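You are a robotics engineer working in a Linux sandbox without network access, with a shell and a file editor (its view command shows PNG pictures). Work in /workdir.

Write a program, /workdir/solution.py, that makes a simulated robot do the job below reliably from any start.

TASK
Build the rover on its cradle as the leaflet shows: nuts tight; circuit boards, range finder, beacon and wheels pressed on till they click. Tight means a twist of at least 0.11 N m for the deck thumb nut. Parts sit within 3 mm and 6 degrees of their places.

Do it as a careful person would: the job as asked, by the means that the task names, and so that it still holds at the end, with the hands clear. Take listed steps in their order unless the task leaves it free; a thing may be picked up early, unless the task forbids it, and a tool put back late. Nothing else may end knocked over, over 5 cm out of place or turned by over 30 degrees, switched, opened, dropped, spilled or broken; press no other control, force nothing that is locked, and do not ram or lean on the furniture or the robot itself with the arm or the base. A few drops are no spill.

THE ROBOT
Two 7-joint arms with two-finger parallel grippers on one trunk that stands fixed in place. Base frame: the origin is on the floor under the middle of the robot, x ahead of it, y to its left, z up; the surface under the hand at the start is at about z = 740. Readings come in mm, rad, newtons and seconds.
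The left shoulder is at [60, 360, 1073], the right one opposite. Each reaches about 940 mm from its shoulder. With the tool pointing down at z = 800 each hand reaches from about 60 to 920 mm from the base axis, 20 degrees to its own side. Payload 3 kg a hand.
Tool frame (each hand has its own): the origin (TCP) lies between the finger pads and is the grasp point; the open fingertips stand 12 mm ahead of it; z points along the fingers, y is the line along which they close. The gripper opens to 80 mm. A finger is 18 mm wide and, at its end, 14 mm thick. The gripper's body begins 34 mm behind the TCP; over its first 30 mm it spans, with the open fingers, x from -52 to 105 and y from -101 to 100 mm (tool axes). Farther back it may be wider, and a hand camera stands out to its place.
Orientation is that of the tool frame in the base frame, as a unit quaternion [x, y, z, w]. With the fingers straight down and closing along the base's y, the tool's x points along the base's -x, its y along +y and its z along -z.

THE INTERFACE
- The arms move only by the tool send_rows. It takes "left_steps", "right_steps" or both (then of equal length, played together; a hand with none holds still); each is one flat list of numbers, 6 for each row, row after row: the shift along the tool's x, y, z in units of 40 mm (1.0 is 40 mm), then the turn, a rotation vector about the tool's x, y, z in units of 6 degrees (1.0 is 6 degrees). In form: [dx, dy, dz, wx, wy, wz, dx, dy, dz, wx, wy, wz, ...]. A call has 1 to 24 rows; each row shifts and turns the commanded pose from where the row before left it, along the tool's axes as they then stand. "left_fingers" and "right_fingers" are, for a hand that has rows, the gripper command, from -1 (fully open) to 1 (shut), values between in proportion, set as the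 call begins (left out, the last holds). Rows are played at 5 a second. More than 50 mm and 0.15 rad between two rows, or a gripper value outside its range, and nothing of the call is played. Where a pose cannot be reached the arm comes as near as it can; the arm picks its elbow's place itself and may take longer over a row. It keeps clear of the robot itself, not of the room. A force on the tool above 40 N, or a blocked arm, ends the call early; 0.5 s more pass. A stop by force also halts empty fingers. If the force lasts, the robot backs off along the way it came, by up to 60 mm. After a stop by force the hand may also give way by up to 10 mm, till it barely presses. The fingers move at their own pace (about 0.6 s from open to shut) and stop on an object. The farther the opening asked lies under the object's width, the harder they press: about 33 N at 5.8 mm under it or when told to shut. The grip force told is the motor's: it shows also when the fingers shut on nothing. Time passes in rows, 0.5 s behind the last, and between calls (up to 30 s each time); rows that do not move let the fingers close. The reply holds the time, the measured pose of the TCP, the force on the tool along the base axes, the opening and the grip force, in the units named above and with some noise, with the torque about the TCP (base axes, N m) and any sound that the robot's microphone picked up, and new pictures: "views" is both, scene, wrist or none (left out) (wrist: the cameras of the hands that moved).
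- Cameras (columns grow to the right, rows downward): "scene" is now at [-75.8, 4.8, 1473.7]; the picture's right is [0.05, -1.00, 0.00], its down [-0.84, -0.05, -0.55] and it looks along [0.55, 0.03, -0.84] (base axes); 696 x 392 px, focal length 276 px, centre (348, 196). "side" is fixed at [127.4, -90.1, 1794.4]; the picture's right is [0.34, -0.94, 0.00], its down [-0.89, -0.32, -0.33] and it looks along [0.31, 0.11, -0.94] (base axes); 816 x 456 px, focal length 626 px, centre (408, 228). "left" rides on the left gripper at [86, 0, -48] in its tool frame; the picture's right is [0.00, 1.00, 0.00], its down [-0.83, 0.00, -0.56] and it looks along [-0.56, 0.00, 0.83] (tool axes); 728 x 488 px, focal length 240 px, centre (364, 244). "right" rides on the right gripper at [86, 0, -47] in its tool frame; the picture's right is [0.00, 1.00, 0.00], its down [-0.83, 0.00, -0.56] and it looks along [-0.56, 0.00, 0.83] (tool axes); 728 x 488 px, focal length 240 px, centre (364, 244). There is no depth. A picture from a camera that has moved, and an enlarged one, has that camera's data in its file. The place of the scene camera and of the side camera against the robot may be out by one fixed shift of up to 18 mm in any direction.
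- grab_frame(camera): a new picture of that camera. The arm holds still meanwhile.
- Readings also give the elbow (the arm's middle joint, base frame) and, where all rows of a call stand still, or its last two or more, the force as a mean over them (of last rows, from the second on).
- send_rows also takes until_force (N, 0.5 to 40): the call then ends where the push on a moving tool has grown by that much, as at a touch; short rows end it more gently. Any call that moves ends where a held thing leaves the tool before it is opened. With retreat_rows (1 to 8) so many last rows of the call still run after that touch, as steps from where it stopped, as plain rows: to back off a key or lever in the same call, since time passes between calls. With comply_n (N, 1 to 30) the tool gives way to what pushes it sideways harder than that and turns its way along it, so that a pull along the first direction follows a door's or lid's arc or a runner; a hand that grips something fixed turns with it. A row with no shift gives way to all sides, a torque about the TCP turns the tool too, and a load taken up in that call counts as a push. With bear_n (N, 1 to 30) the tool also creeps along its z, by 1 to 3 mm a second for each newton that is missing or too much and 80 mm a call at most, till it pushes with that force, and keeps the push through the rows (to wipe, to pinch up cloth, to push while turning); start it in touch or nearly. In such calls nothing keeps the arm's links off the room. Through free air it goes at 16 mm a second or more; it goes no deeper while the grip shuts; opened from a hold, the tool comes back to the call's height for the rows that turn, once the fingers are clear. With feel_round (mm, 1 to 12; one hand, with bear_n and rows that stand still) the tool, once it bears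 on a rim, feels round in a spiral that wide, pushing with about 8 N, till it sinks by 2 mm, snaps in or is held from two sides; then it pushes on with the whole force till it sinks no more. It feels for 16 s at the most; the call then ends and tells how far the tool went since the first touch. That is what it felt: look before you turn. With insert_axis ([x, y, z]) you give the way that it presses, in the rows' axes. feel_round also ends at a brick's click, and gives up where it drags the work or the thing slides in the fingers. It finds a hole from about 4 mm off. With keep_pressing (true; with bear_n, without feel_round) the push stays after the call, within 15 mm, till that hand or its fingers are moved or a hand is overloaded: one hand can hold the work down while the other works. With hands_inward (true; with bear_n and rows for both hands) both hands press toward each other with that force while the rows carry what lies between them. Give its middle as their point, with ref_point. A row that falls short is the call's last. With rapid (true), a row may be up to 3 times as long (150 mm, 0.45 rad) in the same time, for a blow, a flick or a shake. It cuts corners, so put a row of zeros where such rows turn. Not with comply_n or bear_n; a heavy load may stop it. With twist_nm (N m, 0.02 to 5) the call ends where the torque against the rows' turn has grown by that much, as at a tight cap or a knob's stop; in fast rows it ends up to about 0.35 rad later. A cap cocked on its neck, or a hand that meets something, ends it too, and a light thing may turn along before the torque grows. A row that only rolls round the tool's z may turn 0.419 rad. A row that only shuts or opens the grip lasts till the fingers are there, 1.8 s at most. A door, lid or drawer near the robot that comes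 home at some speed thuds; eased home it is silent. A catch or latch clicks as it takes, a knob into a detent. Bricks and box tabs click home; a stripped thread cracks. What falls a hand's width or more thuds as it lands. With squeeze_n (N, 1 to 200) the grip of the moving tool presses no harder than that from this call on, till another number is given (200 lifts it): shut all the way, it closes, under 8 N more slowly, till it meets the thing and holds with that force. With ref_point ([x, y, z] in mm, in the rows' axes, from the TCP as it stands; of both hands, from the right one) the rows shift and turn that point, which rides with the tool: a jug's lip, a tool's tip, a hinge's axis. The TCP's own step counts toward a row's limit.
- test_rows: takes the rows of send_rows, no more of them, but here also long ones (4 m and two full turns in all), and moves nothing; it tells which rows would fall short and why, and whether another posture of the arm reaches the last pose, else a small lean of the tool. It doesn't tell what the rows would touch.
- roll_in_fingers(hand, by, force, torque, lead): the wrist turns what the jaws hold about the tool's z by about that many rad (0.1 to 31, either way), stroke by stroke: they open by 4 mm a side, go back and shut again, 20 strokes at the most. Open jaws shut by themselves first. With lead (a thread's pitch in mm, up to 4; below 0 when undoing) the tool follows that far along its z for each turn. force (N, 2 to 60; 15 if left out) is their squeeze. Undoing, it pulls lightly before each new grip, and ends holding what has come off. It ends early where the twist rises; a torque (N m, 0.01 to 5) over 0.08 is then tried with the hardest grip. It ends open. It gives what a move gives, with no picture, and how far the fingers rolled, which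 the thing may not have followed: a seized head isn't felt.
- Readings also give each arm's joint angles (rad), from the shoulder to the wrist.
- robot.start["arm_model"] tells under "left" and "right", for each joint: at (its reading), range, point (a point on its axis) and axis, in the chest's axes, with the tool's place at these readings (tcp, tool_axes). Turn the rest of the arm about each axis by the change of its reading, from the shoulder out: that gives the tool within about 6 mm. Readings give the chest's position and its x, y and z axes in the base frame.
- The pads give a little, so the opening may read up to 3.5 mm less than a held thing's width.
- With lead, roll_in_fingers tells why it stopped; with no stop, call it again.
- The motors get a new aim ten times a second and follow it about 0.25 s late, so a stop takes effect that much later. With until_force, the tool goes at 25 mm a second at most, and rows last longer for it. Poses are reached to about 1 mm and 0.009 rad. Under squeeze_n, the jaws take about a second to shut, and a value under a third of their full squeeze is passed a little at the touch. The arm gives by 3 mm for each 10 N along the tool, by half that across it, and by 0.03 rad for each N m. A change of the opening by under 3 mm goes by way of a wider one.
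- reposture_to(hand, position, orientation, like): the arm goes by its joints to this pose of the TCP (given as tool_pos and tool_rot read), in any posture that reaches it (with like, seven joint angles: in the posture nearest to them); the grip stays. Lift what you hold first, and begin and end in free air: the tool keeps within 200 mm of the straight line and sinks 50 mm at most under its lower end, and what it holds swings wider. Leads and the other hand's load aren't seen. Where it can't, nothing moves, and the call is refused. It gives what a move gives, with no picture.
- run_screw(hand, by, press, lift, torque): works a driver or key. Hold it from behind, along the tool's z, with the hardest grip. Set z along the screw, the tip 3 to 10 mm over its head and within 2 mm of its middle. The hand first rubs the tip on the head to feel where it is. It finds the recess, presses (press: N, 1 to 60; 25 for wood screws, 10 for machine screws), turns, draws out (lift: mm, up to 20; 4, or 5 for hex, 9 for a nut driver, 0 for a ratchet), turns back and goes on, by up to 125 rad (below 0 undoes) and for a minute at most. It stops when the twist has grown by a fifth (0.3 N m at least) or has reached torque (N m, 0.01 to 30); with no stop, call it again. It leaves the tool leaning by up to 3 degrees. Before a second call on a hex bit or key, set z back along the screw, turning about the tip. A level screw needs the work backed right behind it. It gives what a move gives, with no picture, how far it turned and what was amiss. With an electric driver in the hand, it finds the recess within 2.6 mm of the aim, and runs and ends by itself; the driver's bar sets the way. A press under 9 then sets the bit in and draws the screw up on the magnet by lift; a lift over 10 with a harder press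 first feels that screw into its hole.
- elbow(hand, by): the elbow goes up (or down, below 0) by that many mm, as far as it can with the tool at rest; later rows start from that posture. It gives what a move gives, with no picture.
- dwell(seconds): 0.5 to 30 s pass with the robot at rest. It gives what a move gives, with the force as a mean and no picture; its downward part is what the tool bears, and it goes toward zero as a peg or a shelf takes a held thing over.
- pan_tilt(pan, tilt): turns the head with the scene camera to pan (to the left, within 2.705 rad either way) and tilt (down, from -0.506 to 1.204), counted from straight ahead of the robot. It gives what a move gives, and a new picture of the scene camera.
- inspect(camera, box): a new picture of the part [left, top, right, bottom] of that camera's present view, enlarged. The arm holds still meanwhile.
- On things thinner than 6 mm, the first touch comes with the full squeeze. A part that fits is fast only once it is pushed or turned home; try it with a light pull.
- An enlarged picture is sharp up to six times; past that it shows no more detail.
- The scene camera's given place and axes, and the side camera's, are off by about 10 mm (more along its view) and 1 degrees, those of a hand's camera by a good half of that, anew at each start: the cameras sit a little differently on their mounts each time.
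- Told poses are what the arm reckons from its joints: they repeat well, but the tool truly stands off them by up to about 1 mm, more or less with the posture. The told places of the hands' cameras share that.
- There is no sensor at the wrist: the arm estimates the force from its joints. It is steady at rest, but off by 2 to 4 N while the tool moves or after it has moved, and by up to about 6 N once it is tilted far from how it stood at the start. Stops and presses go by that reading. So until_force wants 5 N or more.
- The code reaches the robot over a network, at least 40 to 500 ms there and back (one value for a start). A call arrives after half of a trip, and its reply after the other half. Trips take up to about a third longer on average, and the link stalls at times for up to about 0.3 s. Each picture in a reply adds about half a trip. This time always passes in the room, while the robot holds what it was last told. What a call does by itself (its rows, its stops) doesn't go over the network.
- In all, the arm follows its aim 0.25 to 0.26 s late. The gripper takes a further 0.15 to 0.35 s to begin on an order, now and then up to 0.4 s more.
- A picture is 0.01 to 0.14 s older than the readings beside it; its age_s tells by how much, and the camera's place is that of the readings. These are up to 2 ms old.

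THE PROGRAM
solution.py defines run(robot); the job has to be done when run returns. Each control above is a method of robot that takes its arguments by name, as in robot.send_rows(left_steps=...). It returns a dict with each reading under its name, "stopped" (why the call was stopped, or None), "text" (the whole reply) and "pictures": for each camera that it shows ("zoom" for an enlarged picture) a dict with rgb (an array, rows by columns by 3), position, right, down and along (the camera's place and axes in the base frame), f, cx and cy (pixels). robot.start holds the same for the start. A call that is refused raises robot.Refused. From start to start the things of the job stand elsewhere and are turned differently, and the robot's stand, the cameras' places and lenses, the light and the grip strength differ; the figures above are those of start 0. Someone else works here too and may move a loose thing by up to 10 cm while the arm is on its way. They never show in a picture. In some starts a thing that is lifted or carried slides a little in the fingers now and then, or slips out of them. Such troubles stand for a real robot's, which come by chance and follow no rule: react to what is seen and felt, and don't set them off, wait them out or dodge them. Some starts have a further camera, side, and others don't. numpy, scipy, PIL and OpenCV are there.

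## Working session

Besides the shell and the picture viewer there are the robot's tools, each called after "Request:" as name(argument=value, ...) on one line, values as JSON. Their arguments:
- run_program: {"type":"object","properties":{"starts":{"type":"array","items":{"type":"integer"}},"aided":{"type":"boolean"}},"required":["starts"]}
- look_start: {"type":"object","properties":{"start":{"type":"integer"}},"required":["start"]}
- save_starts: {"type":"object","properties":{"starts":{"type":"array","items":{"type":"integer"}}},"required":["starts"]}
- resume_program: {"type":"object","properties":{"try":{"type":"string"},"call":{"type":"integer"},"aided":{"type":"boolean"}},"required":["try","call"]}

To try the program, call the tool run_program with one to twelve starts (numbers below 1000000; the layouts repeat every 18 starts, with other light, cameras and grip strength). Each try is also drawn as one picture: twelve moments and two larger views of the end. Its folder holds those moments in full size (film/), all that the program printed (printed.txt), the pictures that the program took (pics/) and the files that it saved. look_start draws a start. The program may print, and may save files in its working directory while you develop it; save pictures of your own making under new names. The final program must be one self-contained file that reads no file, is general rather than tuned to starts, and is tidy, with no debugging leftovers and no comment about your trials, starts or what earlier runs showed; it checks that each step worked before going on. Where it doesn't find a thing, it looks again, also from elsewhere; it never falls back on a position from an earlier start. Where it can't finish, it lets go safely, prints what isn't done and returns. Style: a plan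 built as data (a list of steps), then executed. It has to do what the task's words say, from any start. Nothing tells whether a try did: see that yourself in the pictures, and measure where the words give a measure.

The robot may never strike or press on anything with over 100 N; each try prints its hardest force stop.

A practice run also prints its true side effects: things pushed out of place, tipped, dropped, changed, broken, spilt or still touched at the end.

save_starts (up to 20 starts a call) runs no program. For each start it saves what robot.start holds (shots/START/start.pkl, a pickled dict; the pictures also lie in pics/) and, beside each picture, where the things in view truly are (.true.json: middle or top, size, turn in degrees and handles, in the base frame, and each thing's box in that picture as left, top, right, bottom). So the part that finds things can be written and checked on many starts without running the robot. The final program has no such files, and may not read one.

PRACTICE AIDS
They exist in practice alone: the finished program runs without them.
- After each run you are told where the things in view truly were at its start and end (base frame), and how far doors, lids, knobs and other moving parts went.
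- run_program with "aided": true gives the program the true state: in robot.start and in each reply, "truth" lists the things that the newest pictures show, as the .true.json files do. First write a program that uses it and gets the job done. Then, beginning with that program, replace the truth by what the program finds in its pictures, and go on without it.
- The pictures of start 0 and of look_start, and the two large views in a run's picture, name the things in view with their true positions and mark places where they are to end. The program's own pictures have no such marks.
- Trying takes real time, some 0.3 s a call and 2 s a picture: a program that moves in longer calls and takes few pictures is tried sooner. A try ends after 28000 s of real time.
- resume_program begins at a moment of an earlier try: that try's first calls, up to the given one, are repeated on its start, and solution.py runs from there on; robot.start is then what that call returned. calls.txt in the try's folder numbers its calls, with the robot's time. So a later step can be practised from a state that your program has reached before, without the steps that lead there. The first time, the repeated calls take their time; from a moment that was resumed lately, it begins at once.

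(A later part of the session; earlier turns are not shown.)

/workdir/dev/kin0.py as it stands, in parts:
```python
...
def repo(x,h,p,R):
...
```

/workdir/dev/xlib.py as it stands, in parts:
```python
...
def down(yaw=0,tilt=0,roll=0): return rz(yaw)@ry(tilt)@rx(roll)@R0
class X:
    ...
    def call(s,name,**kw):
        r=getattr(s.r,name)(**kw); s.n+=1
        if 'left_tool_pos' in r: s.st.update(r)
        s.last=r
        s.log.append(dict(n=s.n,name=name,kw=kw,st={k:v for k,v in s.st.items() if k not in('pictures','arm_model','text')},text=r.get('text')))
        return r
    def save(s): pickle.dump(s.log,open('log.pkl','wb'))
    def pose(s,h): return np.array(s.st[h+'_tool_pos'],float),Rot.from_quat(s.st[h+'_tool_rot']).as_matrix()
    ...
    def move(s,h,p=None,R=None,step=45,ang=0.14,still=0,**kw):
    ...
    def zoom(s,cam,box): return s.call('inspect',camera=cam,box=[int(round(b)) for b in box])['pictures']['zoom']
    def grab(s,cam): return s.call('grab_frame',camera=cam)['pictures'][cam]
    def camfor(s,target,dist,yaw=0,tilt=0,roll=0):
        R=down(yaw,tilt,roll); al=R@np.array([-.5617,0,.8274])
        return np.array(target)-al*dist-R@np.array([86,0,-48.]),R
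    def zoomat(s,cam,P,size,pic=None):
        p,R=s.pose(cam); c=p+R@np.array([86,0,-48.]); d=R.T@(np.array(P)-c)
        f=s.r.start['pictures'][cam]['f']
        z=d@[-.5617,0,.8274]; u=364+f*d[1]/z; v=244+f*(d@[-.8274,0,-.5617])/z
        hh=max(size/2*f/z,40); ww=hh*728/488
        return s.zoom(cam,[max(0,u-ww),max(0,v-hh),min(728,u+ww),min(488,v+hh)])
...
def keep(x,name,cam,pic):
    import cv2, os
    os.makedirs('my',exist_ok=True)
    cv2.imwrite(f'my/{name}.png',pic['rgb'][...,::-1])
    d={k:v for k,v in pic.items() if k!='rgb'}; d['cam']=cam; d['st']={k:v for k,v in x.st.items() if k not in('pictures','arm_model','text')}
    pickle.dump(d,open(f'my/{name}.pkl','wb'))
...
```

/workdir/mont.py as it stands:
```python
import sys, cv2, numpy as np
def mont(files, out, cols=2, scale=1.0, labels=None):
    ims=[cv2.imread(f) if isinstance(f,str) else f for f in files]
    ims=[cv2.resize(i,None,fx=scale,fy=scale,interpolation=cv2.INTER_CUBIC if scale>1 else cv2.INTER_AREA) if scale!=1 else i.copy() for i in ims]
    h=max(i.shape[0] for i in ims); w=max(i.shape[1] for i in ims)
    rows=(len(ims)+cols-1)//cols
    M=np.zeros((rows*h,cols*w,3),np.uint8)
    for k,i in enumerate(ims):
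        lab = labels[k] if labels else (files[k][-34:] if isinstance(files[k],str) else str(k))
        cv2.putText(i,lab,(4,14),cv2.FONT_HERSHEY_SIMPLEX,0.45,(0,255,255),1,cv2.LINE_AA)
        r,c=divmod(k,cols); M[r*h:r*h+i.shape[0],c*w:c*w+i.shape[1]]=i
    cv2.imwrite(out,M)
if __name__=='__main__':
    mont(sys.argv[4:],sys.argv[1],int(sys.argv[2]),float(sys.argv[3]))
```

Request:
run_program(starts=[0,1,2,3])

```text
start 0: the program ran to its end; ended at 45 s after 33 calls; force stops 0; side effects: none; picture: runs/005_start0/film.png
truly, at the start (base frame, mm): gear motor middle [431.0, 156.0, 759.0], turned 87.0 degrees; gear motor middle [432.0, -155.0, 759.0], turned 93.0 degrees; battery pack middle [477.0, -234.0, 757.0], turned 169.0 degrees; deck spacer middle [319.0, 352.0, 746.0], turned -175.0 degrees; deck spacer middle [380.0, 305.0, 759.0], turned -37.0 degrees; deck spacer middle [322.0, 301.0, 759.0], turned -17.0 degrees; deck spacer middle [598.0, 347.0, 751.0], turned -179.0 degrees; rover deck middle [490.0, 262.0, 764.0], turned -90.0 degrees; deck thumb nut middle [492.0, -102.0, 754.0], turned 12.0 degrees; deck thumb nut middle [253.0, -28.0, 746.0], turned -141.0 degrees; deck thumb nut middle [576.0, -353.0, 750.0], turned -9.0 degrees; deck thumb nut middle [351.0, -89.0, 754.0], turned -149.0 degrees; rover controller middle [433.0, -436.0, 749.0], turned 55.0 degrees; motor shield middle [287.0, -134.0, 753.0], turned 159.0 degrees; range finder middle [272.0, 366.0, 761.0], turned -135.0 degrees; rover beacon middle [395.0, 97.0, 765.0], turned -116.0 degrees
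truly, at the end (base frame, mm): gear motor middle [431.0, 156.0, 759.0], turned 87.0 degrees; gear motor middle [432.0, -155.0, 759.0], turned 93.0 degrees; battery pack middle [477.0, -234.0, 757.0], turned 169.0 degrees; deck spacer middle [319.0, 352.0, 746.0], turned -175.0 degrees; deck spacer middle [380.0, 305.0, 759.0], turned -37.0 degrees; deck spacer middle [322.0, 301.0, 759.0], turned -17.0 degrees; deck spacer middle [598.0, 347.0, 751.0], turned -179.0 degrees; rover deck middle [490.0, 262.0, 764.0], turned -90.0 degrees; deck thumb nut middle [492.0, -102.0, 754.0], turned 12.0 degrees; deck thumb nut middle [253.0, -28.0, 746.0], turned -141.0 degrees; deck thumb nut middle [576.0, -353.0, 750.0], turned -9.0 degrees; deck thumb nut middle [351.0, -89.0, 754.0], turned -149.0 degrees; rover controller middle [433.0, -436.0, 749.0], turned 55.0 degrees; motor shield middle [287.0, -134.0, 753.0], turned 159.0 degrees; range finder middle [272.0, 366.0, 761.0], turned -135.0 degrees; rover beacon middle [395.0, 97.0, 765.0], turned -116.0 degrees
left_tool_rot: [0.0, 1.0, 0.0, 0.001]
left_contact_force: [-0.7, -0.7, 0.8]
left_wrist_torque: [0.09, 0.0, -0.01]
left_gripper_width: 80.0
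left_grasp_force: 0.1
left_joint angles: [0.396, -0.183, 0.047, 2.801, 0.016, 0.52, 0.428]
left_elbow: [79.9, 34
dwell [399.8, 200.3, 900.0] [0.0, 1.0, 0.0, 0.001] 1.569681167602539
dwell [399.8, 200.3, 900.1] [0.0, 1.0, 0.0, 0.001] 1.100935697555542
dwell [399.8, 200.3, 900.0] [0.0, 1.0, 0.0, 0.001] 1.2348170280456543
[0, 0, 0] 25.9 [399.8, 200.3, 900.1] [0.0, 1.0, 0.0, 0.001] [0.3, -0.5, 1.5] 0.69
[0.3, 0, 0] 26.8 [399.8, 200.3, 900.1] [0.0, 1.0, 0.0, 0.001] [0.3, -0.4, 1.4] 1.21
[0.3, 0, 0] 27.6 [399.8, 200.3, 900.0] [0.0, 1.0, 0.0, 0.001] [0.1, -0.5, 1.4] 0.79
[0.3, 0, 0] 28.5 [398.8, 200.1, 900.1] [0.0, 1.0, 0.0, 0.001] [0.4, 0.0, 1.7] 0.8
[0.3, 0, 0] 29.3 [398.8, 200.2, 900.2] [0.0, 1.0, 0.0, 0.001] [0.1, 0.0, 1.9] 0.73
[-0.3, 0, 0] 30.1 [398.8, 200.2, 900.1] [0.0, 1.0, 0.0, 0.001] [0.2, 0.1, 1.9] 0.68
[-0.3, 0, 0] 31.0 [398.8, 200.2, 900.1] [0.0, 1.0, 0.0, 0.001] [0.2, 0.2, 1.9] 0.69
[-0.3, 0, 0] 31.9 [399.8, 200.3, 900.2] [0.0, 1.0, 0.0, 0.001] [0.2, 0.8, 1.2] 1.17
[-0.3, 0, 0] 32.7 [399.7, 200.2, 900.2] [0.0, 1.0, 0.0, 0.001] [0.2, 0.9, 1.1] 0.63
[0, 0.3, 0] 33.5 [399.7, 200.2, 900.2] [0.0, 1.0, 0.0, 0.001] [0.2, 1.1, 1.2] 0.64
[0, 0.3, 0] 34.4 [399.7, 200.2, 900.2] [0.0, 1.0, 0.0, 0.001] [0.2, 1.1, 1.1] 0.71
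[0, 0.3, 0] 35.2 [399.6, 201.3, 900.1] [0.0, 1.0, 0.0, 0.001] [-0.2, 0.5, 1.3] 0.59
[0, -0.3, 0] 36.0 [399.9, 200.2, 900.2] [0.0, 1.0, 0.0, 0.001] [-0.5, 0.3, 1.2] 0.78
[0, -0.3, 0] 36.9 [399.9, 200.3, 900.1] [0.0, 1.0, 0.0, 0.001] [-0.6, 0.4, 1.4] 1.23
[0, -0.3, 0] 37.7 [399.9, 200.2, 900.2] [0.0, 1.0, 0.0, 0.001] [-0.7, 0.4, 1.5] 0.65
[0, 0, 5] 38.5 [400.1, 200.1, 895.3] [0.0, 1.0, 0.0, 0.001] [-0.4, 0.5, 1.4] 0.7
[0, 0, 5] 39.3 [399.9, 200.3, 889.7] [0.0, 1.0, 0.0, 0.001] [-0.3, -0.2, 1.2] 0.67
[0, 0, 20] 40.2 [400.2, 199.8, 870.4] [0.0, 1.0, 0.0, 0.001] [-0.8, -1.7, 1.4] 0.73
[0, 0, -30] 41.0 [400.0, 200.2, 899.7] [0.0, 1.0, 0.0, 0.001] [0.0, -1.1, 0.7] 0.73
[0, 0, 0] 41.8 [400.0, 200.3, 899.8] [0.0, 1.0, 0.0, 0.001] [-0.2, -1.1, 0.3] 0.65
[10, 0, 0] 42.6 [390.2, 199.7, 899.8] [0.0, 1.0, 0.0, 0.002] [0.1, -1.5, 0.7] 1.15
[0, 0, 0] 43.5 [390.1, 199.8, 899.8] [0.0, 1.0, 0.0, 0.001] [0.3, -1.7, 1.0] 0.75
[-10, 0, 0] 44.4 [399.9, 200.2, 899.9] [0.0, 1.0, 0.0, 0.001] [-1.3, -0.9, 0.8] 0.7
[0, 0, 0] 45.2 [399.8, 200.2, 899.9] [0.0, 1.0, 0.0, 0.001] [-1.1, -0.7, 0.5] 0.69
41.80399489402771 1798049817.8009424

start 1: the program ran to its end; ended at 44 s after 33 calls; force stops 0; side effects: none; picture: runs/005_start1/film.png
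truly, at the start (base frame, mm): gear motor middle [631.0, 106.0, 759.0], turned 88.0 degrees; gear motor middle [632.0, -205.0, 759.0], turned 92.0 degrees; battery pack middle [677.0, -257.0, 757.0], turned 5.0 degrees; deck spacer middle [488.0, 329.0, 751.0], turned 58.0 degrees; deck spacer middle [544.0, 101.0, 759.0], turned 86.0 degrees; deck spacer middle [812.0, 8.0, 751.0], turned -31.0 degrees; deck spacer middle [463.0, -101.0, 751.0], turned 118.0 degrees; rover deck middle [690.0, 212.0, 764.0], turned -90.0 degrees; deck thumb nut middle [633.0, -428.0, 746.0], turned -167.0 degrees; deck thumb nut middle [747.0, -260.0, 754.0], turned -85.0 degrees; deck thumb nut middle [482.0, -210.0, 754.0], turned 129.0 degrees; deck thumb nut middle [483.0, -285.0, 754.0], turned -24.0 degrees; rover controller middle [552.0, -465.0, 749.0], turned -81.0 degrees; motor shield middle [533.0, -95.0, 759.0], turned 179.0 degrees; range finder middle [586.0, 43.0, 769.0], turned 95.0 degrees; rover beacon middle [553.0, 210.0, 765.0], turned 86.0 degrees
truly, at the end (base frame, mm): gear motor middle [631.0, 106.0, 759.0], turned 88.0 degrees; gear motor middle [632.0, -205.0, 759.0], turned 92.0 degrees; battery pack middle [677.0, -257.0, 757.0], turned 5.0 degrees; deck spacer middle [488.0, 329.0, 751.0], turned 58.0 degrees; deck spacer middle [544.0, 101.0, 759.0], turned 86.0 degrees; deck spacer middle [812.0, 8.0, 751.0], turned -31.0 degrees; deck spacer middle [463.0, -101.0, 751.0], turned 118.0 degrees; rover deck middle [690.0, 212.0, 764.0], turned -90.0 degrees; deck thumb nut middle [633.0, -428.0, 746.0], turned -167.0 degrees; deck thumb nut middle [747.0, -260.0, 754.0], turned -85.0 degrees; deck thumb nut middle [482.0, -210.0, 754.0],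 turned 129.0 degrees; deck thumb nut middle [483.0, -285.0, 754.0], turned -24.0 degrees; rover controller middle [552.0, -465.0, 749.0], turned -81.0 degrees; motor shield middle [533.0, -95.0, 759.0], turned 179.0 degrees; range finder middle [586.0, 43.0, 769.0], turned 95.0 degrees; rover beacon middle [553.0, 210.0, 765.0], turned 86.0 degrees
0.13, 0.09]
left_gripper_width: 80.0
left_grasp_force: 0.1
left_joint angles: [0.401, -0.18, 0.042, 2.798, 0.009, 0.525, 0.436]
left_elbow: [81.0
dwell [399.7, 199.8, 899.8] [0.0, 1.0, 0.002, -0.001] 1.7782015800476074
dwell [399.7, 199.8, 899.8] [0.0, 1.0, 0.002, -0.001] 1.1344902515411377
dwell [399.7, 199.8, 899.8] [0.0, 1.0, 0.002, -0.001] 1.182119607925415
[0, 0, 0] 25.6 [399.7, 199.8, 899.8] [0.0, 1.0, 0.002, -0.001] [-0.5, -0.1, -1.9] 0.81
[0.3, 0, 0] 26.4 [399.7, 199.8, 899.8] [0.0, 1.0, 0.002, -0.001] [-0.3, -0.1, -1.9] 1.22
[0.3, 0, 0] 27.1 [399.7, 199.8, 899.8] [0.0, 1.0, 0.002, -0.001] [-0.4, 0.4, -1.9] 0.67
[0.3, 0, 0] 27.9 [399.7, 199.8, 899.8] [0.0, 1.0, 0.002, -0.001] [-1.2, 0.5, -1.9] 0.61
[0.3, 0, 0] 28.7 [398.5, 199.8, 900.1] [0.0, 1.0, 0.002, -0.001] [0.5, 0.3, -2.1] 0.71
[-0.3, 0, 0] 29.5 [398.5, 199.9, 900.1] [0.0, 1.0, 0.002, -0.001] [0.3, -0.4, -2.1] 0.82
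[-0.3, 0, 0] 30.3 [399.7, 200.0, 899.9] [0.0, 1.0, 0.002, -0.001] [-0.3, -0.1, -1.1] 0.63
[-0.3, 0, 0] 31.1 [399.7, 200.0, 899.9] [0.0, 1.0, 0.002, -0.001] [0.5, -0.3, -0.6] 0.7
[-0.3, 0, 0] 31.9 [399.7, 200.0, 899.9] [0.0, 1.0, 0.002, -0.001] [0.1, -0.4, -0.3] 1.26
[0, 0.3, 0] 32.7 [399.8, 200.0, 899.9] [0.0, 1.0, 0.002, -0.001] [0.5, -0.2, -1.0] 0.61
[0, 0.3, 0] 33.5 [399.6, 200.7, 899.9] [0.0, 1.0, 0.002, -0.001] [-1.2, 0.1, 0.0] 0.7
[0, 0.3, 0] 34.3 [399.6, 200.7, 899.9] [0.0, 1.0, 0.002, -0.001] [-1.3, -0.3, 0.2] 0.69
[0, -0.3, 0] 35.0 [399.6, 200.7, 899.9] [0.0, 1.0, 0.002, -0.001] [-1.5, 0.1, -0.1] 0.61
[0, -0.3, 0] 35.8 [399.7, 199.6, 899.9] [0.0, 1.0, 0.002, -0.001] [-0.5, 0.6, -0.2] 0.69
[0, -0.3, 0] 36.6 [399.7, 199.6, 899.8] [0.0, 1.0, 0.002, -0.001] [-0.6, 1.1, -0.5] 0.81
[0, 0, 5] 37.4 [399.8, 199.9, 895.2] [0.0, 1.0, 0.002, -0.001] [-0.3, 0.0, 1.5] 1.24
[0, 0, 5] 38.2 [399.7, 199.8, 890.2] [0.0, 1.0, 0.002, -0.001] [1.0, 1.5, 1.6] 0.75
[0, 0, 20] 39.0 [399.8, 199.7, 870.1] [0.0, 1.0, 0.002, -0.002] [0.5, -0.1, -0.6] 0.69
[0, 0, -30] 39.8 [399.9, 200.2, 899.7] [0.0, 1.0, 0.002, -0.001] [-0.2, -0.4, -2.0] 0.66
[0, 0, 0] 40.6 [399.9, 200.3, 899.7] [0.0, 1.0, 0.002, -0.001] [-1.0, -1.2, -0.8] 0.59
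[10, 0, 0] 41.4 [390.1, 199.8, 899.7] [0.0, 1.0, 0.002, -0.001] [0.7, 2.3, -2.2] 0.69
[0, 0, 0] 42.2 [390.2, 200.2, 899.9] [0.0, 1.0, 0.002, -0.001] [0.8, 1.0, -0.5] 0.66
[-10, 0, 0] 43.0 [399.9, 200.5, 899.9] [0.0, 1.0, 0.002, -0.002] [0.4, 0.2, -1.3] 1.27
[0, 0, 0] 43.8 [399.8, 200.5, 899.8] [0.0, 1.0, 0.002, -0.001] [-0.1, -0.3, -0.8] 0.66
41.50823259353638 1798049817.84736

start 2: the program ran to its end; ended at 49 s after 33 calls; force stops 0; side effects: none; picture: runs/005_start2/film.png
truly, at the start (base frame, mm): gear motor middle [581.0, 6.0, 759.0], turned 78.0 degrees; gear motor middle [582.0, -305.0, 759.0], turned 102.0 degrees; battery pack middle [757.0, -468.0, 756.0], turned 146.0 degrees; deck spacer middle [684.0, 236.0, 751.0], turned -134.0 degrees; deck spacer middle [407.0, -180.0, 751.0], turned -4.0 degrees; deck spacer middle [552.0, -260.0, 759.0], turned -118.0 degrees; deck spacer middle [400.0, -2.0, 751.0], turned -156.0 degrees; rover deck middle [640.0, 112.0, 764.0], turned -90.0 degrees; deck thumb nut middle [535.0, -398.0, 754.0], turned 115.0 degrees; deck thumb nut middle [403.0, -97.0, 746.0], turned -98.0 degrees; deck thumb nut middle [432.0, -426.0, 754.0], turned -174.0 degrees; deck thumb nut middle [589.0, -401.0, 754.0], turned 166.0 degrees; rover controller middle [488.0, -561.0, 749.0], turned -139.0 degrees; motor shield middle [649.0, -505.0, 753.0], turned 79.0 degrees; range finder middle [505.0, 87.0, 757.0], turned -146.0 degrees; rover beacon middle [432.0, -244.0, 765.0], turned 0.0 degrees
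truly, at the end (base frame, mm): gear motor middle [581.0, 6.0, 759.0], turned 78.0 degrees; gear motor middle [582.0, -305.0, 759.0], turned 102.0 degrees; battery pack middle [757.0, -468.0, 756.0], turned 146.0 degrees; deck spacer middle [684.0, 236.0, 751.0], turned -134.0 degrees; deck spacer middle [407.0, -180.0, 751.0], turned -4.0 degrees; deck spacer middle [552.0, -260.0, 759.0], turned -118.0 degrees; deck spacer middle [400.0, -2.0, 751.0], turned -156.0 degrees; rover deck middle [640.0, 112.0, 764.0], turned -90.0 degrees; deck thumb nut middle [535.0, -398.0, 754.0], turned 115.0 degrees; deck thumb nut middle [403.0, -97.0, 746.0], turned -98.0 degrees; deck thumb nut middle [432.0, -426.0, 754.0], turned -174.0 degrees; deck thumb nut middle [589.0, -401.0, 754.0], turned 166.0 degrees; rover controller middle [488.0, -561.0, 749.0], turned -139.0 degrees; motor shield middle [649.0, -505.0, 753.0], turned 79.0 degrees; range finder middle [505.0, 87.0, 757.0], turned -146.0 degrees; rover beacon middle [432.0, -244.0, 765.0], turned 0.0 degrees
1, 1.0, 0.001, 0.0]
left_contact_force: [0.6, -0.4, -1.4]
left_wrist_torque: [0.15, 0.13, -0.1]
left_gripper_width: 80.0
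left_grasp_force: 0.1
left_joint angles: [0.407, -0.182, 0.037, 2.8, 0.01, 0.524, 0.431]
left_elbow: [81.0, 34
dwell [400.0, 200.5, 900.2] [0.0, 1.0, 0.001, 0.0] 1.7021112442016602
dwell [400.0, 200.5, 900.3] [0.0, 1.0, 0.0, 0.0] 1.2980773448944092
dwell [400.0, 200.5, 900.3] [0.0, 1.0, 0.0, 0.0] 1.1413977146148682
[0, 0, 0] 27.5 [400.0, 200.5, 900.3] [0.0, 1.0, 0.0, 0.0] [0.4, -0.3, -1.0] 1.44
[0.3, 0, 0] 28.5 [400.0, 200.5, 900.2] [0.0, 1.0, 0.0, 0.0] [0.6, -0.3, -1.1] 0.77
[0.3, 0, 0] 29.4 [400.0, 200.5, 900.2] [0.0, 1.0, 0.0, 0.0] [0.6, -0.3, -1.1] 0.84
[0.3, 0, 0] 30.4 [399.1, 200.5, 900.1] [0.0, 1.0, 0.0, 0.0] [0.9, -0.1, -1.0] 0.8
[0.3, 0, 0] 31.3 [399.1, 200.5, 900.1] [0.0, 1.0, 0.001, 0.0] [0.7, 0.0, -0.9] 0.81
[-0.3, 0, 0] 32.2 [399.0, 200.5, 900.1] [0.0, 1.0, 0.001, 0.0] [0.7, 0.0, -0.8] 0.72
[-0.3, 0, 0] 33.2 [399.0, 200.5, 900.1] [0.0, 1.0, 0.001, 0.0] [0.6, -0.2, -0.8] 1.32
[-0.3, 0, 0] 34.1 [399.8, 200.2, 900.1] [0.0, 1.0, 0.001, 0.0] [-0.3, 0.0, -0.9] 0.75
[-0.3, 0, 0] 35.0 [399.8, 200.1, 900.1] [0.0, 1.0, 0.001, 0.0] [-0.3, -0.2, -0.9] 0.73
[0, 0.3, 0] 36.0 [399.8, 200.1, 900.1] [0.0, 1.0, 0.001, 0.0] [-0.3, -0.3, -0.8] 0.73
[0, 0.3, 0] 36.9 [399.8, 200.1, 900.1] [0.0, 1.0, 0.001, 0.0] [-0.4, -0.3, -0.8] 0.7
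[0, 0.3, 0] 37.9 [399.8, 200.1, 900.1] [0.0, 1.0, 0.001, 0.0] [-0.2, -0.3, -0.9] 0.79
[0, -0.3, 0] 38.8 [399.8, 200.1, 900.2] [0.0, 1.0, 0.001, 0.0] [-0.2, -0.4, -0.9] 1.23
[0, -0.3, 0] 39.7 [399.8, 200.1, 900.1] [0.0, 1.0, 0.001, 0.0] [-0.1, -0.4, -0.8] 0.79
[0, -0.3, 0] 40.6 [399.8, 200.1, 900.1] [0.0, 1.0, 0.001, 0.0] [-0.1, -0.4, -0.8] 0.63
[0, 0, 5] 41.6 [399.9, 200.3, 895.2] [0.0, 1.0, 0.0, 0.0] [-1.1, 0.0, 1.1] 0.87
[0, 0, 5] 42.5 [399.9, 200.3, 889.8] [0.0, 1.0, 0.001, 0.0] [-0.4, -0.3, 2.0] 0.83
[0, 0, 20] 43.5 [400.2, 200.1, 870.4] [0.0, 1.0, 0.001, 0.0] [-0.7, -1.9, 0.8] 0.77
[0, 0, -30] 44.4 [400.3, 200.2, 899.6] [0.0, 1.0, 0.0, 0.0] [0.3, 0.0, -0.3] 1.26
[0, 0, 0] 45.3 [400.2, 200.1, 899.8] [0.0, 1.0, 0.001, 0.0] [0.1, 0.4, -0.4] 0.76
[10, 0, 0] 46.3 [389.7, 199.9, 899.8] [0.0, 1.0, 0.0, 0.001] [1.1, -0.7, -0.1] 0.93
[0, 0, 0] 47.2 [389.7, 200.1, 899.8] [0.0, 1.0, 0.001, 0.0] [0.7, -0.5, 0.1] 0.73
[-10, 0, 0] 48.1 [399.9, 200.5, 899.6] [0.0, 1.0, 0.001, -0.001] [-1.1, -1.0, -0.3] 0.87
[0, 0, 0] 49.1 [399.8, 200.4, 899.6] [0.0, 1.0, 0.001, 0.0] [-1.3, -1.1, -0.6] 0.74
44.00215005874634 1798049819.4291682

start 3: the program ran to its end; ended at 44 s after 33 calls; force stops 0; side effects: none; picture: runs/005_start3/film.png
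truly, at the start (base frame, mm): gear motor middle [632.0, 156.0, 759.0], turned 84.0 degrees; gear motor middle [632.0, -156.0, 759.0], turned 97.0 degrees; battery pack middle [717.0, -383.0, 749.0], turned 11.0 degrees; deck spacer middle [458.0, 175.0, 751.0], turned 81.0 degrees; deck spacer middle [497.0, 297.0, 759.0], turned 10.0 degrees; deck spacer middle [602.0, 352.0, 746.0], turned 2.0 degrees; deck spacer middle [482.0, -9.0, 759.0], turned 50.0 degrees; rover deck middle [752.0, 305.0, 763.0], turned 103.0 degrees; deck thumb nut middle [623.0, -385.0, 746.0], turned 156.0 degrees; deck thumb nut middle [462.0, -242.0, 746.0], turned -20.0 degrees; deck thumb nut middle [835.0, -287.0, 746.0], turned -155.0 degrees; deck thumb nut middle [626.0, -200.0, 754.0], turned -59.0 degrees; rover controller middle [743.0, -222.0, 757.0], turned -21.0 degrees; motor shield middle [474.0, -298.0, 755.0], turned -84.0 degrees; range finder middle [531.0, -69.0, 769.0], turned 163.0 degrees; rover beacon middle [499.0, -168.0, 765.0], turned 28.0 degrees
truly, at the end (base frame, mm): gear motor middle [632.0, 156.0, 759.0], turned 84.0 degrees; gear motor middle [632.0, -156.0, 759.0], turned 97.0 degrees; battery pack middle [717.0, -383.0, 749.0], turned 11.0 degrees; deck spacer middle [458.0, 175.0, 751.0], turned 81.0 degrees; deck spacer middle [497.0, 297.0, 759.0], turned 10.0 degrees; deck spacer middle [602.0, 352.0, 746.0], turned 2.0 degrees; deck spacer middle [482.0, -9.0, 759.0], turned 50.0 degrees; rover deck middle [752.0, 305.0, 763.0], turned 103.0 degrees; deck thumb nut middle [623.0, -385.0, 746.0], turned 156.0 degrees; deck thumb nut middle [462.0, -242.0, 746.0], turned -20.0 degrees; deck thumb nut middle [835.0, -287.0, 746.0], turned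 -155.0 degrees; deck thumb nut middle [626.0, -200.0, 754.0], turned -59.0 degrees; rover controller middle [743.0, -222.0, 757.0], turned -21.0 degrees; motor shield middle [474.0, -298.0, 755.0], turned -84.0 degrees; range finder middle [531.0, -69.0, 769.0], turned 163.0 degrees; rover beacon middle [499.0, -168.0, 765.0], turned 28.0 degrees
.1
left_joint angles: [0.401, -0.18, 0.04, 2.8, 0.007, 0.525, 0.438]
left_elbow: [80.9, 34
dwell [399.7, 200.3, 900.1] [-0.001, 1.0, 0.002, -0.001] 1.5616891384124756
dwell [399.7, 200.3, 900.1] [-0.001, 1.0, 0.002, -0.001] 1.1743404865264893
dwell [399.7, 200.3, 900.1] [-0.001, 1.0, 0.002, -0.001] 1.2975194454193115
[0, 0, 0] 25.4 [399.7, 200.3, 900.1] [-0.001, 1.0, 0.002, -0.001] [1.3, 0.0, -2.0] 0.73
[0.3, 0, 0] 26.2 [399.7, 200.3, 900.1] [-0.001, 1.0, 0.002, -0.001] [1.3, 0.1, -2.1] 1.26
[0.3, 0, 0] 27.0 [399.7, 200.3, 900.1] [-0.001, 1.0, 0.002, -0.001] [1.3, 0.0, -1.9] 0.65
[0.3, 0, 0] 27.8 [399.7, 200.3, 900.1] [-0.001, 1.0, 0.002, -0.001] [1.4, 0.2, -2.0] 0.66
[0.3, 0, 0] 28.6 [398.7, 200.3, 900.0] [-0.001, 1.0, 0.002, -0.001] [1.0, -0.2, -1.7] 0.64
[-0.3, 0, 0] 29.4 [398.7, 200.4, 899.9] [-0.001, 1.0, 0.003, -0.001] [1.1, -0.3, -1.5] 0.69
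[-0.3, 0, 0] 30.2 [399.7, 200.3, 900.0] [-0.001, 1.0, 0.003, -0.001] [0.7, 0.4, -1.2] 0.68
[-0.3, 0, 0] 31.0 [399.7, 200.3, 899.9] [-0.001, 1.0, 0.002, -0.001] [0.9, 0.7, -1.1] 0.72
[-0.3, 0, 0] 31.8 [399.7, 200.3, 899.9] [-0.001, 1.0, 0.003, -0.001] [1.2, 1.0, -1.3] 1.22
[0, 0.3, 0] 32.6 [399.7, 200.3, 899.9] [-0.001, 1.0, 0.003, -0.001] [1.0, 0.6, -1.1] 0.69
[0, 0.3, 0] 33.4 [399.7, 200.3, 899.9] [-0.001, 1.0, 0.002, -0.001] [1.0, 0.5, -1.1] 0.62
[0, 0.3, 0] 34.2 [399.7, 200.3, 899.9] [-0.001, 1.0, 0.003, -0.001] [0.8, 0.4, -1.3] 0.65
[0, -0.3, 0] 35.0 [399.7, 200.3, 899.9] [-0.001, 1.0, 0.002, -0.001] [0.9, 0.4, -1.2] 0.67
[0, -0.3, 0] 35.8 [399.7, 200.3, 899.9] [-0.001, 1.0, 0.003, -0.001] [1.0, 0.4, -1.0] 0.64
[0, -0.3, 0] 36.5 [399.7, 200.3, 899.9] [-0.001, 1.0, 0.003, -0.001] [0.7, 0.3, -0.8] 0.59
[0, 0, 5] 37.3 [399.7, 200.3, 894.8] [-0.001, 1.0, 0.002, -0.001] [0.7, 0.6, 0.1] 1.18
[0, 0, 5] 38.1 [400.0, 200.3, 890.2] [-0.001, 1.0, 0.003, -0.001] [0.4, 2.1, 0.1] 0.7
[0, 0, 20] 38.9 [400.0, 200.2, 870.6] [-0.001, 1.0, 0.003, -0.001] [1.1, 0.9, -1.8] 0.66
[0, 0, -30] 39.9 [400.2, 200.3, 899.4] [0.0, 1.0, 0.002, 0.0] [1.5, -0.1, -1.5] 0.83
[0, 0, 0] 40.8 [400.3, 200.3, 899.5] [-0.001, 1.0, 0.003, -0.001] [1.3, -0.4, -0.9] 0.65
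[10, 0, 0] 41.5 [389.9, 199.9, 899.4] [-0.001, 1.0, 0.003, 0.0] [0.7, 1.7, -2.3] 0.62
[0, 0, 0] 42.4 [390.0, 200.0, 899.5] [-0.001, 1.0, 0.002, -0.001] [0.8, 1.1, -1.8] 1.3
[-10, 0, 0] 43.1 [399.7, 200.4, 899.4] [-0.001, 1.0, 0.002, -0.001] [0.5, 0.9, -0.5] 0.72
[0, 0, 0] 43.9 [399.6, 200.3, 899.4] [-0.001, 1.0, 0.003, -0.001] [0.5, 1.2, -1.1] 0.66
40.90709614753723 1798049818.4403136
```

```bash
cd /workdir; head -7 runs/005_start0/printed.txt;  head -6 runs/005_start2/printed.txt
```

```text
1.4 1.463958740234375 (array([ 0.4,  0.5, -0.3]), array([-0.11,  0.  ,  0.11])) [ 0.14 -0.17 -0.    2.62  0.    0.7   0.14] [0.096, -0.173, 0.045, 2.618, 0.014, 0.696, 0.131]
3.7 2.134974241256714 (array([ 0. , -0.2,  0.1]), array([ 0.08,  0.08, -0.16])) [ 0.62  0.08  0.    2.32 -0.    0.75 -0.95] [0.595, 0.077, 0.024, 2.314, -0.003, 0.752, -0.951]
8.0 3.8857812881469727 (array([0.3, 0.1, 0.3]), array([ 0.2 ,  0.11, -0.1 ])) [ 0.62  0.08  0.    2.32 -0.    0.75  1.67] [0.663, 0.077, -0.042, 2.313, 0.003, 0.756, 1.663]
14.2 5.902330160140991 (array([-0.1, -0.2,  0.3]), array([-0.12,  0.1 , -0.02])) [ 0.62  0.08  0.    2.32 -0.    0.75 -2.35] [0.456, 0.077, 0.166, 2.316, -0.014, 0.75, -2.337]
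18.5 4.191663980484009 (array([-0.2,  0. , -0.5]), array([-0.14,  0.13, -0.08])) [ 0.36  0.06 -0.    2.45  0.2   1.13  0.23] [0.372, 0.063, -0.01, 2.449, 0.199, 1.134, 0.227]
20.1 1.5677268505096436 (array([-0.6,  0.3,  0. ]), array([ 0.  , -0.11,  0.  ])) [ 0.44 -0.18  0.    2.8   0.    0.52  0.44] [0.396, -0.183, 0.047, 2.801, 0.016, 0.52, 0.428]
clock: 20.1
2.0 1.823317527770996 (array([ 0. ,  0.4, -0.2]), array([-0.23, -0.23,  0.11])) [ 0.14 -0.17  0.    2.62 -0.    0.7   0.14] [0.143, -0.175, -0.002, 2.621, 0.003, 0.693, 0.14]
4.5 2.1004207134246826 (array([0.1, 0. , 0. ]), array([ 0.16,  0.  , -0.  ])) [ 0.62  0.08 -0.    2.32 -0.    0.75 -0.95] [0.614, 0.077, 0.007, 2.314, -0.005, 0.752, -0.946]
8.9 3.621554136276245 (array([0.1, 0.3, 0.3]), array([0.1 , 0.06, 0.  ])) [ 0.62  0.08 -0.    2.32 -0.    0.75  1.67] [0.675, 0.077, -0.056, 2.314, 0.007, 0.752, 1.662]
15.2 5.878241300582886 (array([-0.6, -0.3, -0.1]), array([-0.1 , -0.12,  0.1 ])) [ 0.62  0.08  0.    2.32 -0.    0.75 -2.35] [0.469, 0.075, 0.152, 2.32, -0.017, 0.747, -2.332]
19.6 4.0217604637146 (array([ 0.2,  0.3, -0.3]), array([ 0.19, -0.2 , -0.17])) [0.36 0.06 0.   2.45 0.2  1.13 0.23] [0.384, 0.061, -0.021, 2.45, 0.194, 1.131, 0.232]
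21.4 1.5980093479156494 (array([0. , 0.4, 0.3]), array([ 0.11,  0.  , -0.11])) [ 0.44 -0.18 -0.    2.8  -0.    0.52  0.44] [0.407, -0.182, 0.037, 2.8, 0.01, 0.524, 0.431]
```

```bash
cd /workdir/dev; cat >> kin0.py <<'EOF'
def orbit(x,h,name,C,size,views,safe=900):
    first=True
    for i,v in enumerate(views):
        yaw,tilt,d=v[:3]
        p,R=x.camfor(C,d,yaw,tilt)
        if first:
            q,Rq=x.pose(h)
            if q[2]<safe-5: x.move(h,[q[0],q[1],safe])
            if p[2]<safe-5 and repo(x,h,np.array([p[0],p[1],safe]),R) is None: continue
            first=False
        if repo(x,h,p,R) is None: continue
        keep(x,f'{name}_{h}{i}',h,x.zoomat(h,C,size))
def fingers(x,h):
    for g in (-1,0,0.6,1):
        x.call('send_rows',**{h+'_steps':[0]*12,h+'_fingers':g})
        keep(x,f'fing_{h}{g}',h,x.zoom(h,[180,244,548,488]))
    x.call('send_rows',**{h+'_steps':[0]*12,h+'_fingers':-1})
import os
START=int(os.getcwd().split('start')[-1]) if 'start' in os.getcwd() else -1
EOF
cat > e2.py <<'EOF'
def run(robot):
    x=X(robot); np.set_printoptions(precision=2,suppress=True)
    t=time.time()
    CV=[(60,0,260),(0,0,260),(0,30,260),(-90,30,240),(-90,0,240),(-140,0,280)]
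    mir=lambda V:[(-a,b,c) for a,b,c in V]
    V=[(60,0,180),(0,-15,200),(0,0,180),(0,30,180),(-90,0,180),(-90,-20,200),(-150,0,180)]
    if START in (0,54):
        repo(x,'right',np.array([480,-400,1050.]),down(0))
        fingers(x,'left')
        orbit(x,'left','chassis',[490,0,775],210,CV)
    if START==0:
        orbit(x,'left','post',[415,40,790],50,[(-90,-20,190),(0,30,170),(0,0,170),(0,-20,190)])
        orbit(x,'left','motor',[431,156,759],80,V)
        orbit(x,'left','beacon',[395,97,765],50,[(-150,0,180),(-90,-20,200),(0,30,180),(0,0,180)])
        orbit(x,'left','wheel',[540,135,780],90,[(70,-20,240),(70,0,220),(0,30,220),(0,0,220),(-90,0,220),(-90,-20,240)],950)
    if START==54:
        orbit(x,'left','deck',[490,262,764],200,[(-150,0,240),(-90,0,220),(-90,-20,230),(0,30,240),(0,0,240),(70,0,220)])
        orbit(x,'left','spacer',[320,325,755],70,[(80,0,180),(80,-20,200),(0,30,180),(-90,0,180),(-90,-20,200),(-150,0,180)])
        orbit(x,'left','finder',[272,366,761],65,[(-135,0,180),(-135,-20,200),(-90,0,180),(-45,10,180),(0,30,180),(45,10,180),(100,0,180)])
    if START in(18,72):
        repo(x,'left',np.array([480,400,1050.]),down(0))
        fingers(x,'right')
        orbit(x,'right','chassis',[490,0,775],210,mir(CV))
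    if START==18:
        orbit(x,'right','nut',[351,-89,754],40,[(90,-20,200),(0,30,170),(0,0,170)])
        orbit(x,'right','shield',[287,-134,753],90,mir(V))
        orbit(x,'right','nutedge',[576,-353,750],40,[(90,0,200),(0,30,170),(0,0,170)])
    if START==72:
        orbit(x,'right','battery',[477,-234,757],90,mir(V)[::-1])
        orbit(x,'right','controller',[433,-436,749],100,mir(V))
    if START==36:
        repo(x,'right',np.array([480,-400,1050.]),down(0))
        orbit(x,'left','chassis',[490,0,775],210,CV)
        # left camera looks level at the right hand
        R=down(-90,-50); p=np.array([480,60,1060.])
        repo(x,'left',p,R)
        for i,yaw in enumerate((-90,-45,0,45,90,180)):
            repo(x,'right',np.array([480,-200,1010.]),down(yaw))
            keep(x,f'hand{i}','left',x.zoomat('left',[480,-200,1090],300))
            keep(x,f'handtip{i}','left',x.zoomat('left',[480,-200,1030],110))
        repo(x,'right',np.array([480,-400,1050.]),down(0))
        for i,(p,R) in enumerate((([500,200,1100],down(-45,-20)),([450,0,1100],down(-45,-30)),([450,0,1100],down(0,-20)),([450,200,1100],down(45,-20)))):
            repo(x,'left',np.array(p,float),R); keep(x,f'room{i}','left',x.grab('left'))
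    print(time.time()-t)
    x.save()
EOF
cat xlib.py kin0.py e2.py > ../solution.py
```

```text
(no output)
```

Request:
run_program(starts=[0,18,36,54,72])

```text
start 0: the program ran to its end; ended at 80 s after 69 calls; force stops 0; side effects: none; picture: runs/006_start0/film.png
truly, at the start (base frame, mm): gear motor middle [431.0, 156.0, 759.0], turned 87.0 degrees; gear motor middle [432.0, -155.0, 759.0], turned 93.0 degrees; battery pack middle [477.0, -234.0, 757.0], turned 169.0 degrees; deck spacer middle [319.0, 352.0, 746.0], turned -175.0 degrees; deck spacer middle [380.0, 305.0, 759.0], turned -37.0 degrees; deck spacer middle [322.0, 301.0, 759.0], turned -17.0 degrees; deck spacer middle [598.0, 347.0, 751.0], turned -179.0 degrees; rover deck middle [490.0, 262.0, 764.0], turned -90.0 degrees; deck thumb nut middle [492.0, -102.0, 754.0], turned 12.0 degrees; deck thumb nut middle [253.0, -28.0, 746.0], turned -141.0 degrees; deck thumb nut middle [576.0, -353.0, 750.0], turned -9.0 degrees; deck thumb nut middle [351.0, -89.0, 754.0], turned -149.0 degrees; rover controller middle [433.0, -436.0, 749.0], turned 55.0 degrees; motor shield middle [287.0, -134.0, 753.0], turned 159.0 degrees; range finder middle [272.0, 366.0, 761.0], turned -135.0 degrees; rover beacon middle [395.0, 97.0, 765.0], turned -116.0 degrees
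truly, at the end (base frame, mm): gear motor middle [431.0, 156.0, 759.0], turned 87.0 degrees; gear motor middle [432.0, -155.0, 759.0], turned 93.0 degrees; battery pack middle [477.0, -234.0, 757.0], turned 169.0 degrees; deck spacer middle [319.0, 352.0, 746.0], turned -175.0 degrees; deck spacer middle [380.0, 305.0, 759.0], turned -37.0 degrees; deck spacer middle [322.0, 301.0, 759.0], turned -17.0 degrees; deck spacer middle [598.0, 347.0, 751.0], turned -179.0 degrees; rover deck middle [490.0, 262.0, 764.0], turned -90.0 degrees; deck thumb nut middle [492.0, -102.0, 754.0], turned 12.0 degrees; deck thumb nut middle [253.0, -28.0, 746.0], turned -141.0 degrees; deck thumb nut middle [576.0, -353.0, 750.0], turned -9.0 degrees; deck thumb nut middle [351.0, -89.0, 754.0], turned -149.0 degrees; rover controller middle [433.0, -436.0, 749.0], turned 55.0 degrees; motor shield middle [287.0, -134.0, 753.0], turned 159.0 degrees; range finder middle [272.0, 366.0, 761.0], turned -135.0 degrees; rover beacon middle [395.0, 97.0, 765.0], turned -116.0 degrees
no ik [506.7   43.51 950.  ] [43.46]
112.00543880462646

start 18: the program ran to its end; ended at 59 s after 45 calls; force stops 0; side effects: none; picture: runs/006_start18/film.png
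truly, at the start (base frame, mm): gear motor middle [432.0, 156.0, 759.0], turned 87.0 degrees; gear motor middle [432.0, -156.0, 759.0], turned 93.0 degrees; battery pack middle [477.0, -234.0, 757.0], turned 169.0 degrees; deck spacer middle [319.0, 352.0, 746.0], turned -175.0 degrees; deck spacer middle [380.0, 305.0, 759.0], turned -37.0 degrees; deck spacer middle [322.0, 301.0, 759.0], turned -17.0 degrees; deck spacer middle [598.0, 347.0, 751.0], turned -179.0 degrees; rover deck middle [490.0, 262.0, 764.0], turned -90.0 degrees; deck thumb nut middle [492.0, -102.0, 754.0], turned 12.0 degrees; deck thumb nut middle [253.0, -28.0, 746.0], turned -141.0 degrees; deck thumb nut middle [576.0, -353.0, 750.0], turned -10.0 degrees; deck thumb nut middle [351.0, -89.0, 754.0], turned -149.0 degrees; rover controller middle [433.0, -436.0, 749.0], turned 55.0 degrees; motor shield middle [287.0, -134.0, 753.0], turned 159.0 degrees; range finder middle [272.0, 366.0, 761.0], turned -135.0 degrees; rover beacon middle [395.0, 97.0, 765.0], turned -116.0 degrees
truly, at the end (base frame, mm): gear motor middle [432.0, 156.0, 759.0], turned 87.0 degrees; gear motor middle [432.0, -156.0, 759.0], turned 93.0 degrees; battery pack middle [477.0, -234.0, 757.0], turned 169.0 degrees; deck spacer middle [319.0, 352.0, 746.0], turned -175.0 degrees; deck spacer middle [380.0, 305.0, 759.0], turned -37.0 degrees; deck spacer middle [322.0, 301.0, 759.0], turned -17.0 degrees; deck spacer middle [598.0, 347.0, 751.0], turned -179.0 degrees; rover deck middle [490.0, 262.0, 764.0], turned -90.0 degrees; deck thumb nut middle [492.0, -102.0, 754.0], turned 12.0 degrees; deck thumb nut middle [253.0, -28.0, 746.0], turned -141.0 degrees; deck thumb nut middle [576.0, -353.0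, 750.0], turned -10.0 degrees; deck thumb nut middle [351.0, -89.0, 754.0], turned -149.0 degrees; rover controller middle [433.0, -436.0, 749.0], turned 55.0 degrees; motor shield middle [287.0, -134.0, 753.0], turned 159.0 degrees; range finder middle [272.0, 366.0, 761.0], turned -135.0 degrees; rover beacon middle [395.0, 97.0, 765.0], turned -116.0 degrees
no ik [ 231.15 -134.    859.66] [97.43]
no ik [ 271.89 -134.    853.93] [14.36]
no ik [ 287.   -149.11  853.93] [14.14]
no ik [ 287.   -198.93  854.39] [78.78]
75.07833623886108

start 36: the program ran to its end; ended at 49 s after 41 calls; force stops 0; side effects: none; picture: runs/006_start36/film.png
truly, at the start (base frame, mm): gear motor middle [431.0, 156.0, 759.0], turned 87.0 degrees; gear motor middle [432.0, -155.0, 759.0], turned 93.0 degrees; battery pack middle [477.0, -234.0, 757.0], turned 169.0 degrees; deck spacer middle [319.0, 352.0, 746.0], turned -175.0 degrees; deck spacer middle [380.0, 305.0, 759.0], turned -37.0 degrees; deck spacer middle [322.0, 301.0, 759.0], turned -17.0 degrees; deck spacer middle [598.0, 347.0, 751.0], turned -179.0 degrees; rover deck middle [490.0, 262.0, 764.0], turned -90.0 degrees; deck thumb nut middle [492.0, -102.0, 754.0], turned 12.0 degrees; deck thumb nut middle [253.0, -28.0, 746.0], turned -141.0 degrees; deck thumb nut middle [576.0, -353.0, 750.0], turned -9.0 degrees; deck thumb nut middle [351.0, -89.0, 754.0], turned -149.0 degrees; rover controller middle [433.0, -436.0, 749.0], turned 55.0 degrees; motor shield middle [287.0, -134.0, 753.0], turned 159.0 degrees; range finder middle [272.0, 366.0, 761.0], turned -135.0 degrees; rover beacon middle [395.0, 97.0, 765.0], turned -116.0 degrees
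truly, at the end (base frame, mm): gear motor middle [431.0, 156.0, 759.0], turned 87.0 degrees; gear motor middle [432.0, -155.0, 759.0], turned 93.0 degrees; battery pack middle [477.0, -234.0, 757.0], turned 169.0 degrees; deck spacer middle [319.0, 352.0, 746.0], turned -175.0 degrees; deck spacer middle [380.0, 305.0, 759.0], turned -37.0 degrees; deck spacer middle [322.0, 301.0, 759.0], turned -17.0 degrees; deck spacer middle [598.0, 347.0, 751.0], turned -179.0 degrees; rover deck middle [490.0, 262.0, 764.0], turned -90.0 degrees; deck thumb nut middle [492.0, -102.0, 754.0], turned 12.0 degrees; deck thumb nut middle [253.0, -28.0, 746.0], turned -141.0 degrees; deck thumb nut middle [576.0, -353.0, 750.0], turned -9.0 degrees; deck thumb nut middle [351.0, -89.0, 754.0], turned -149.0 degrees; rover controller middle [433.0, -436.0, 749.0], turned 55.0 degrees; motor shield middle [287.0, -134.0, 753.0], turned 159.0 degrees; range finder middle [272.0, 366.0, 761.0], turned -135.0 degrees; rover beacon middle [395.0, 97.0, 765.0], turned -116.0 degrees
69.51733946800232

start 54: the program ran to its end; ended at 61 s after 43 calls; force stops 0; side effects: none; picture: runs/006_start54/film.png
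truly, at the start (base frame, mm): gear motor middle [431.0, 156.0, 759.0], turned 87.0 degrees; gear motor middle [432.0, -155.0, 759.0], turned 93.0 degrees; battery pack middle [477.0, -234.0, 757.0], turned 169.0 degrees; deck spacer middle [319.0, 352.0, 746.0], turned -175.0 degrees; deck spacer middle [380.0, 305.0, 759.0], turned -37.0 degrees; deck spacer middle [322.0, 301.0, 759.0], turned -17.0 degrees; deck spacer middle [598.0, 347.0, 751.0], turned -179.0 degrees; rover deck middle [490.0, 262.0, 764.0], turned -90.0 degrees; deck thumb nut middle [492.0, -102.0, 754.0], turned 12.0 degrees; deck thumb nut middle [253.0, -28.0, 746.0], turned -141.0 degrees; deck thumb nut middle [576.0, -353.0, 750.0], turned -9.0 degrees; deck thumb nut middle [351.0, -89.0, 754.0], turned -149.0 degrees; rover controller middle [433.0, -436.0, 749.0], turned 55.0 degrees; motor shield middle [287.0, -134.0, 753.0], turned 159.0 degrees; range finder middle [272.0, 366.0, 761.0], turned -135.0 degrees; rover beacon middle [395.0, 97.0, 765.0], turned -116.0 degrees
truly, at the end (base frame, mm): gear motor middle [431.0, 156.0, 759.0], turned 87.0 degrees; gear motor middle [432.0, -155.0, 759.0], turned 93.0 degrees; battery pack middle [477.0, -234.0, 757.0], turned 169.0 degrees; deck spacer middle [319.0, 352.0, 746.0], turned -175.0 degrees; deck spacer middle [380.0, 305.0, 759.0], turned -37.0 degrees; deck spacer middle [322.0, 301.0, 759.0], turned -17.0 degrees; deck spacer middle [598.0, 347.0, 751.0], turned -179.0 degrees; rover deck middle [490.0, 262.0, 764.0], turned -90.0 degrees; deck thumb nut middle [492.0, -102.0, 754.0], turned 12.0 degrees; deck thumb nut middle [253.0, -28.0, 746.0], turned -141.0 degrees; deck thumb nut middle [576.0, -353.0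, 750.0], turned -9.0 degrees; deck thumb nut middle [351.0, -89.0, 754.0], turned -149.0 degrees; rover controller middle [433.0, -436.0, 749.0], turned 55.0 degrees; motor shield middle [287.0, -134.0, 753.0], turned 159.0 degrees; range finder middle [272.0, 366.0, 761.0], turned -135.0 degrees; rover beacon middle [395.0, 97.0, 765.0], turned -116.0 degrees
no ik [317.38 310.12 900.  ] [116.52]
no ik [308.72 261.05 900.  ] [79.86]
no ik [320.   340.11 855.93] [132.54]
no ik [320.   389.93 856.39] [54.32]
no ik [333.08 332.55 855.93] [95.78]
no ik [282.68 376.68 900.  ] [240.86]
no ik [272.   381.11 861.93] [331.13]
no ik [273.87 364.13 863.02] [186.09]
no ik [273.87 367.87 863.02] [181.02]
no ik [274.62 351.12 861.93] [332.73]
79.20956635475159

start 72: the program ran to its end; ended at 76 s after 53 calls; force stops 0; side effects: none; picture: runs/006_start72/film.png
truly, at the start (base frame, mm): gear motor middle [432.0, 156.0, 759.0], turned 87.0 degrees; gear motor middle [432.0, -156.0, 759.0], turned 93.0 degrees; battery pack middle [477.0, -234.0, 757.0], turned 169.0 degrees; deck spacer middle [319.0, 352.0, 746.0], turned -175.0 degrees; deck spacer middle [380.0, 305.0, 759.0], turned -37.0 degrees; deck spacer middle [322.0, 301.0, 759.0], turned -17.0 degrees; deck spacer middle [598.0, 347.0, 751.0], turned -179.0 degrees; rover deck middle [490.0, 262.0, 764.0], turned -90.0 degrees; deck thumb nut middle [492.0, -102.0, 754.0], turned 12.0 degrees; deck thumb nut middle [253.0, -28.0, 746.0], turned -141.0 degrees; deck thumb nut middle [576.0, -353.0, 750.0], turned -10.0 degrees; deck thumb nut middle [351.0, -89.0, 754.0], turned -149.0 degrees; rover controller middle [433.0, -436.0, 749.0], turned 55.0 degrees; motor shield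 middle [287.0, -134.0, 753.0], turned 159.0 degrees; range finder middle [272.0, 366.0, 761.0], turned -135.0 degrees; rover beacon middle [395.0, 97.0, 765.0], turned -116.0 degrees
truly, at the end (base frame, mm): gear motor middle [432.0, 156.0, 759.0], turned 87.0 degrees; gear motor middle [432.0, -156.0, 759.0], turned 93.0 degrees; battery pack middle [477.0, -234.0, 757.0], turned 169.0 degrees; deck spacer middle [319.0, 352.0, 746.0], turned -175.0 degrees; deck spacer middle [380.0, 305.0, 759.0], turned -37.0 degrees; deck spacer middle [322.0, 301.0, 759.0], turned -17.0 degrees; deck spacer middle [598.0, 347.0, 751.0], turned -179.0 degrees; rover deck middle [490.0, 262.0, 764.0], turned -90.0 degrees; deck thumb nut middle [492.0, -102.0, 754.0], turned 12.0 degrees; deck thumb nut middle [253.0, -28.0, 746.0], turned -141.0 degrees; deck thumb nut middle [576.0, -353.0, 750.0], turned -10.0 degrees; deck thumb nut middle [351.0, -89.0, 754.0], turned -149.0 degrees; rover controller middle [433.0, -436.0, 749.0], turned 55.0 degrees; motor shield middle [287.0, -134.0, 753.0], turned 159.0 degrees; range finder middle [272.0, 366.0, 761.0], turned -135.0 degrees; rover beacon middle [395.0, 97.0, 765.0], turned -116.0 degrees
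94.76101899147034
```

```bash
cd /workdir; python3 mont.py v/a.png 3 0.75 runs/006_start36/my/hand{0,1,2,3,4,5}.png runs/006_start36/my/handtip{0,2,4}.png; python3 mont.py v/b.png 2 1 runs/006_start36/my/room*.png
```

```text
(no output)
```

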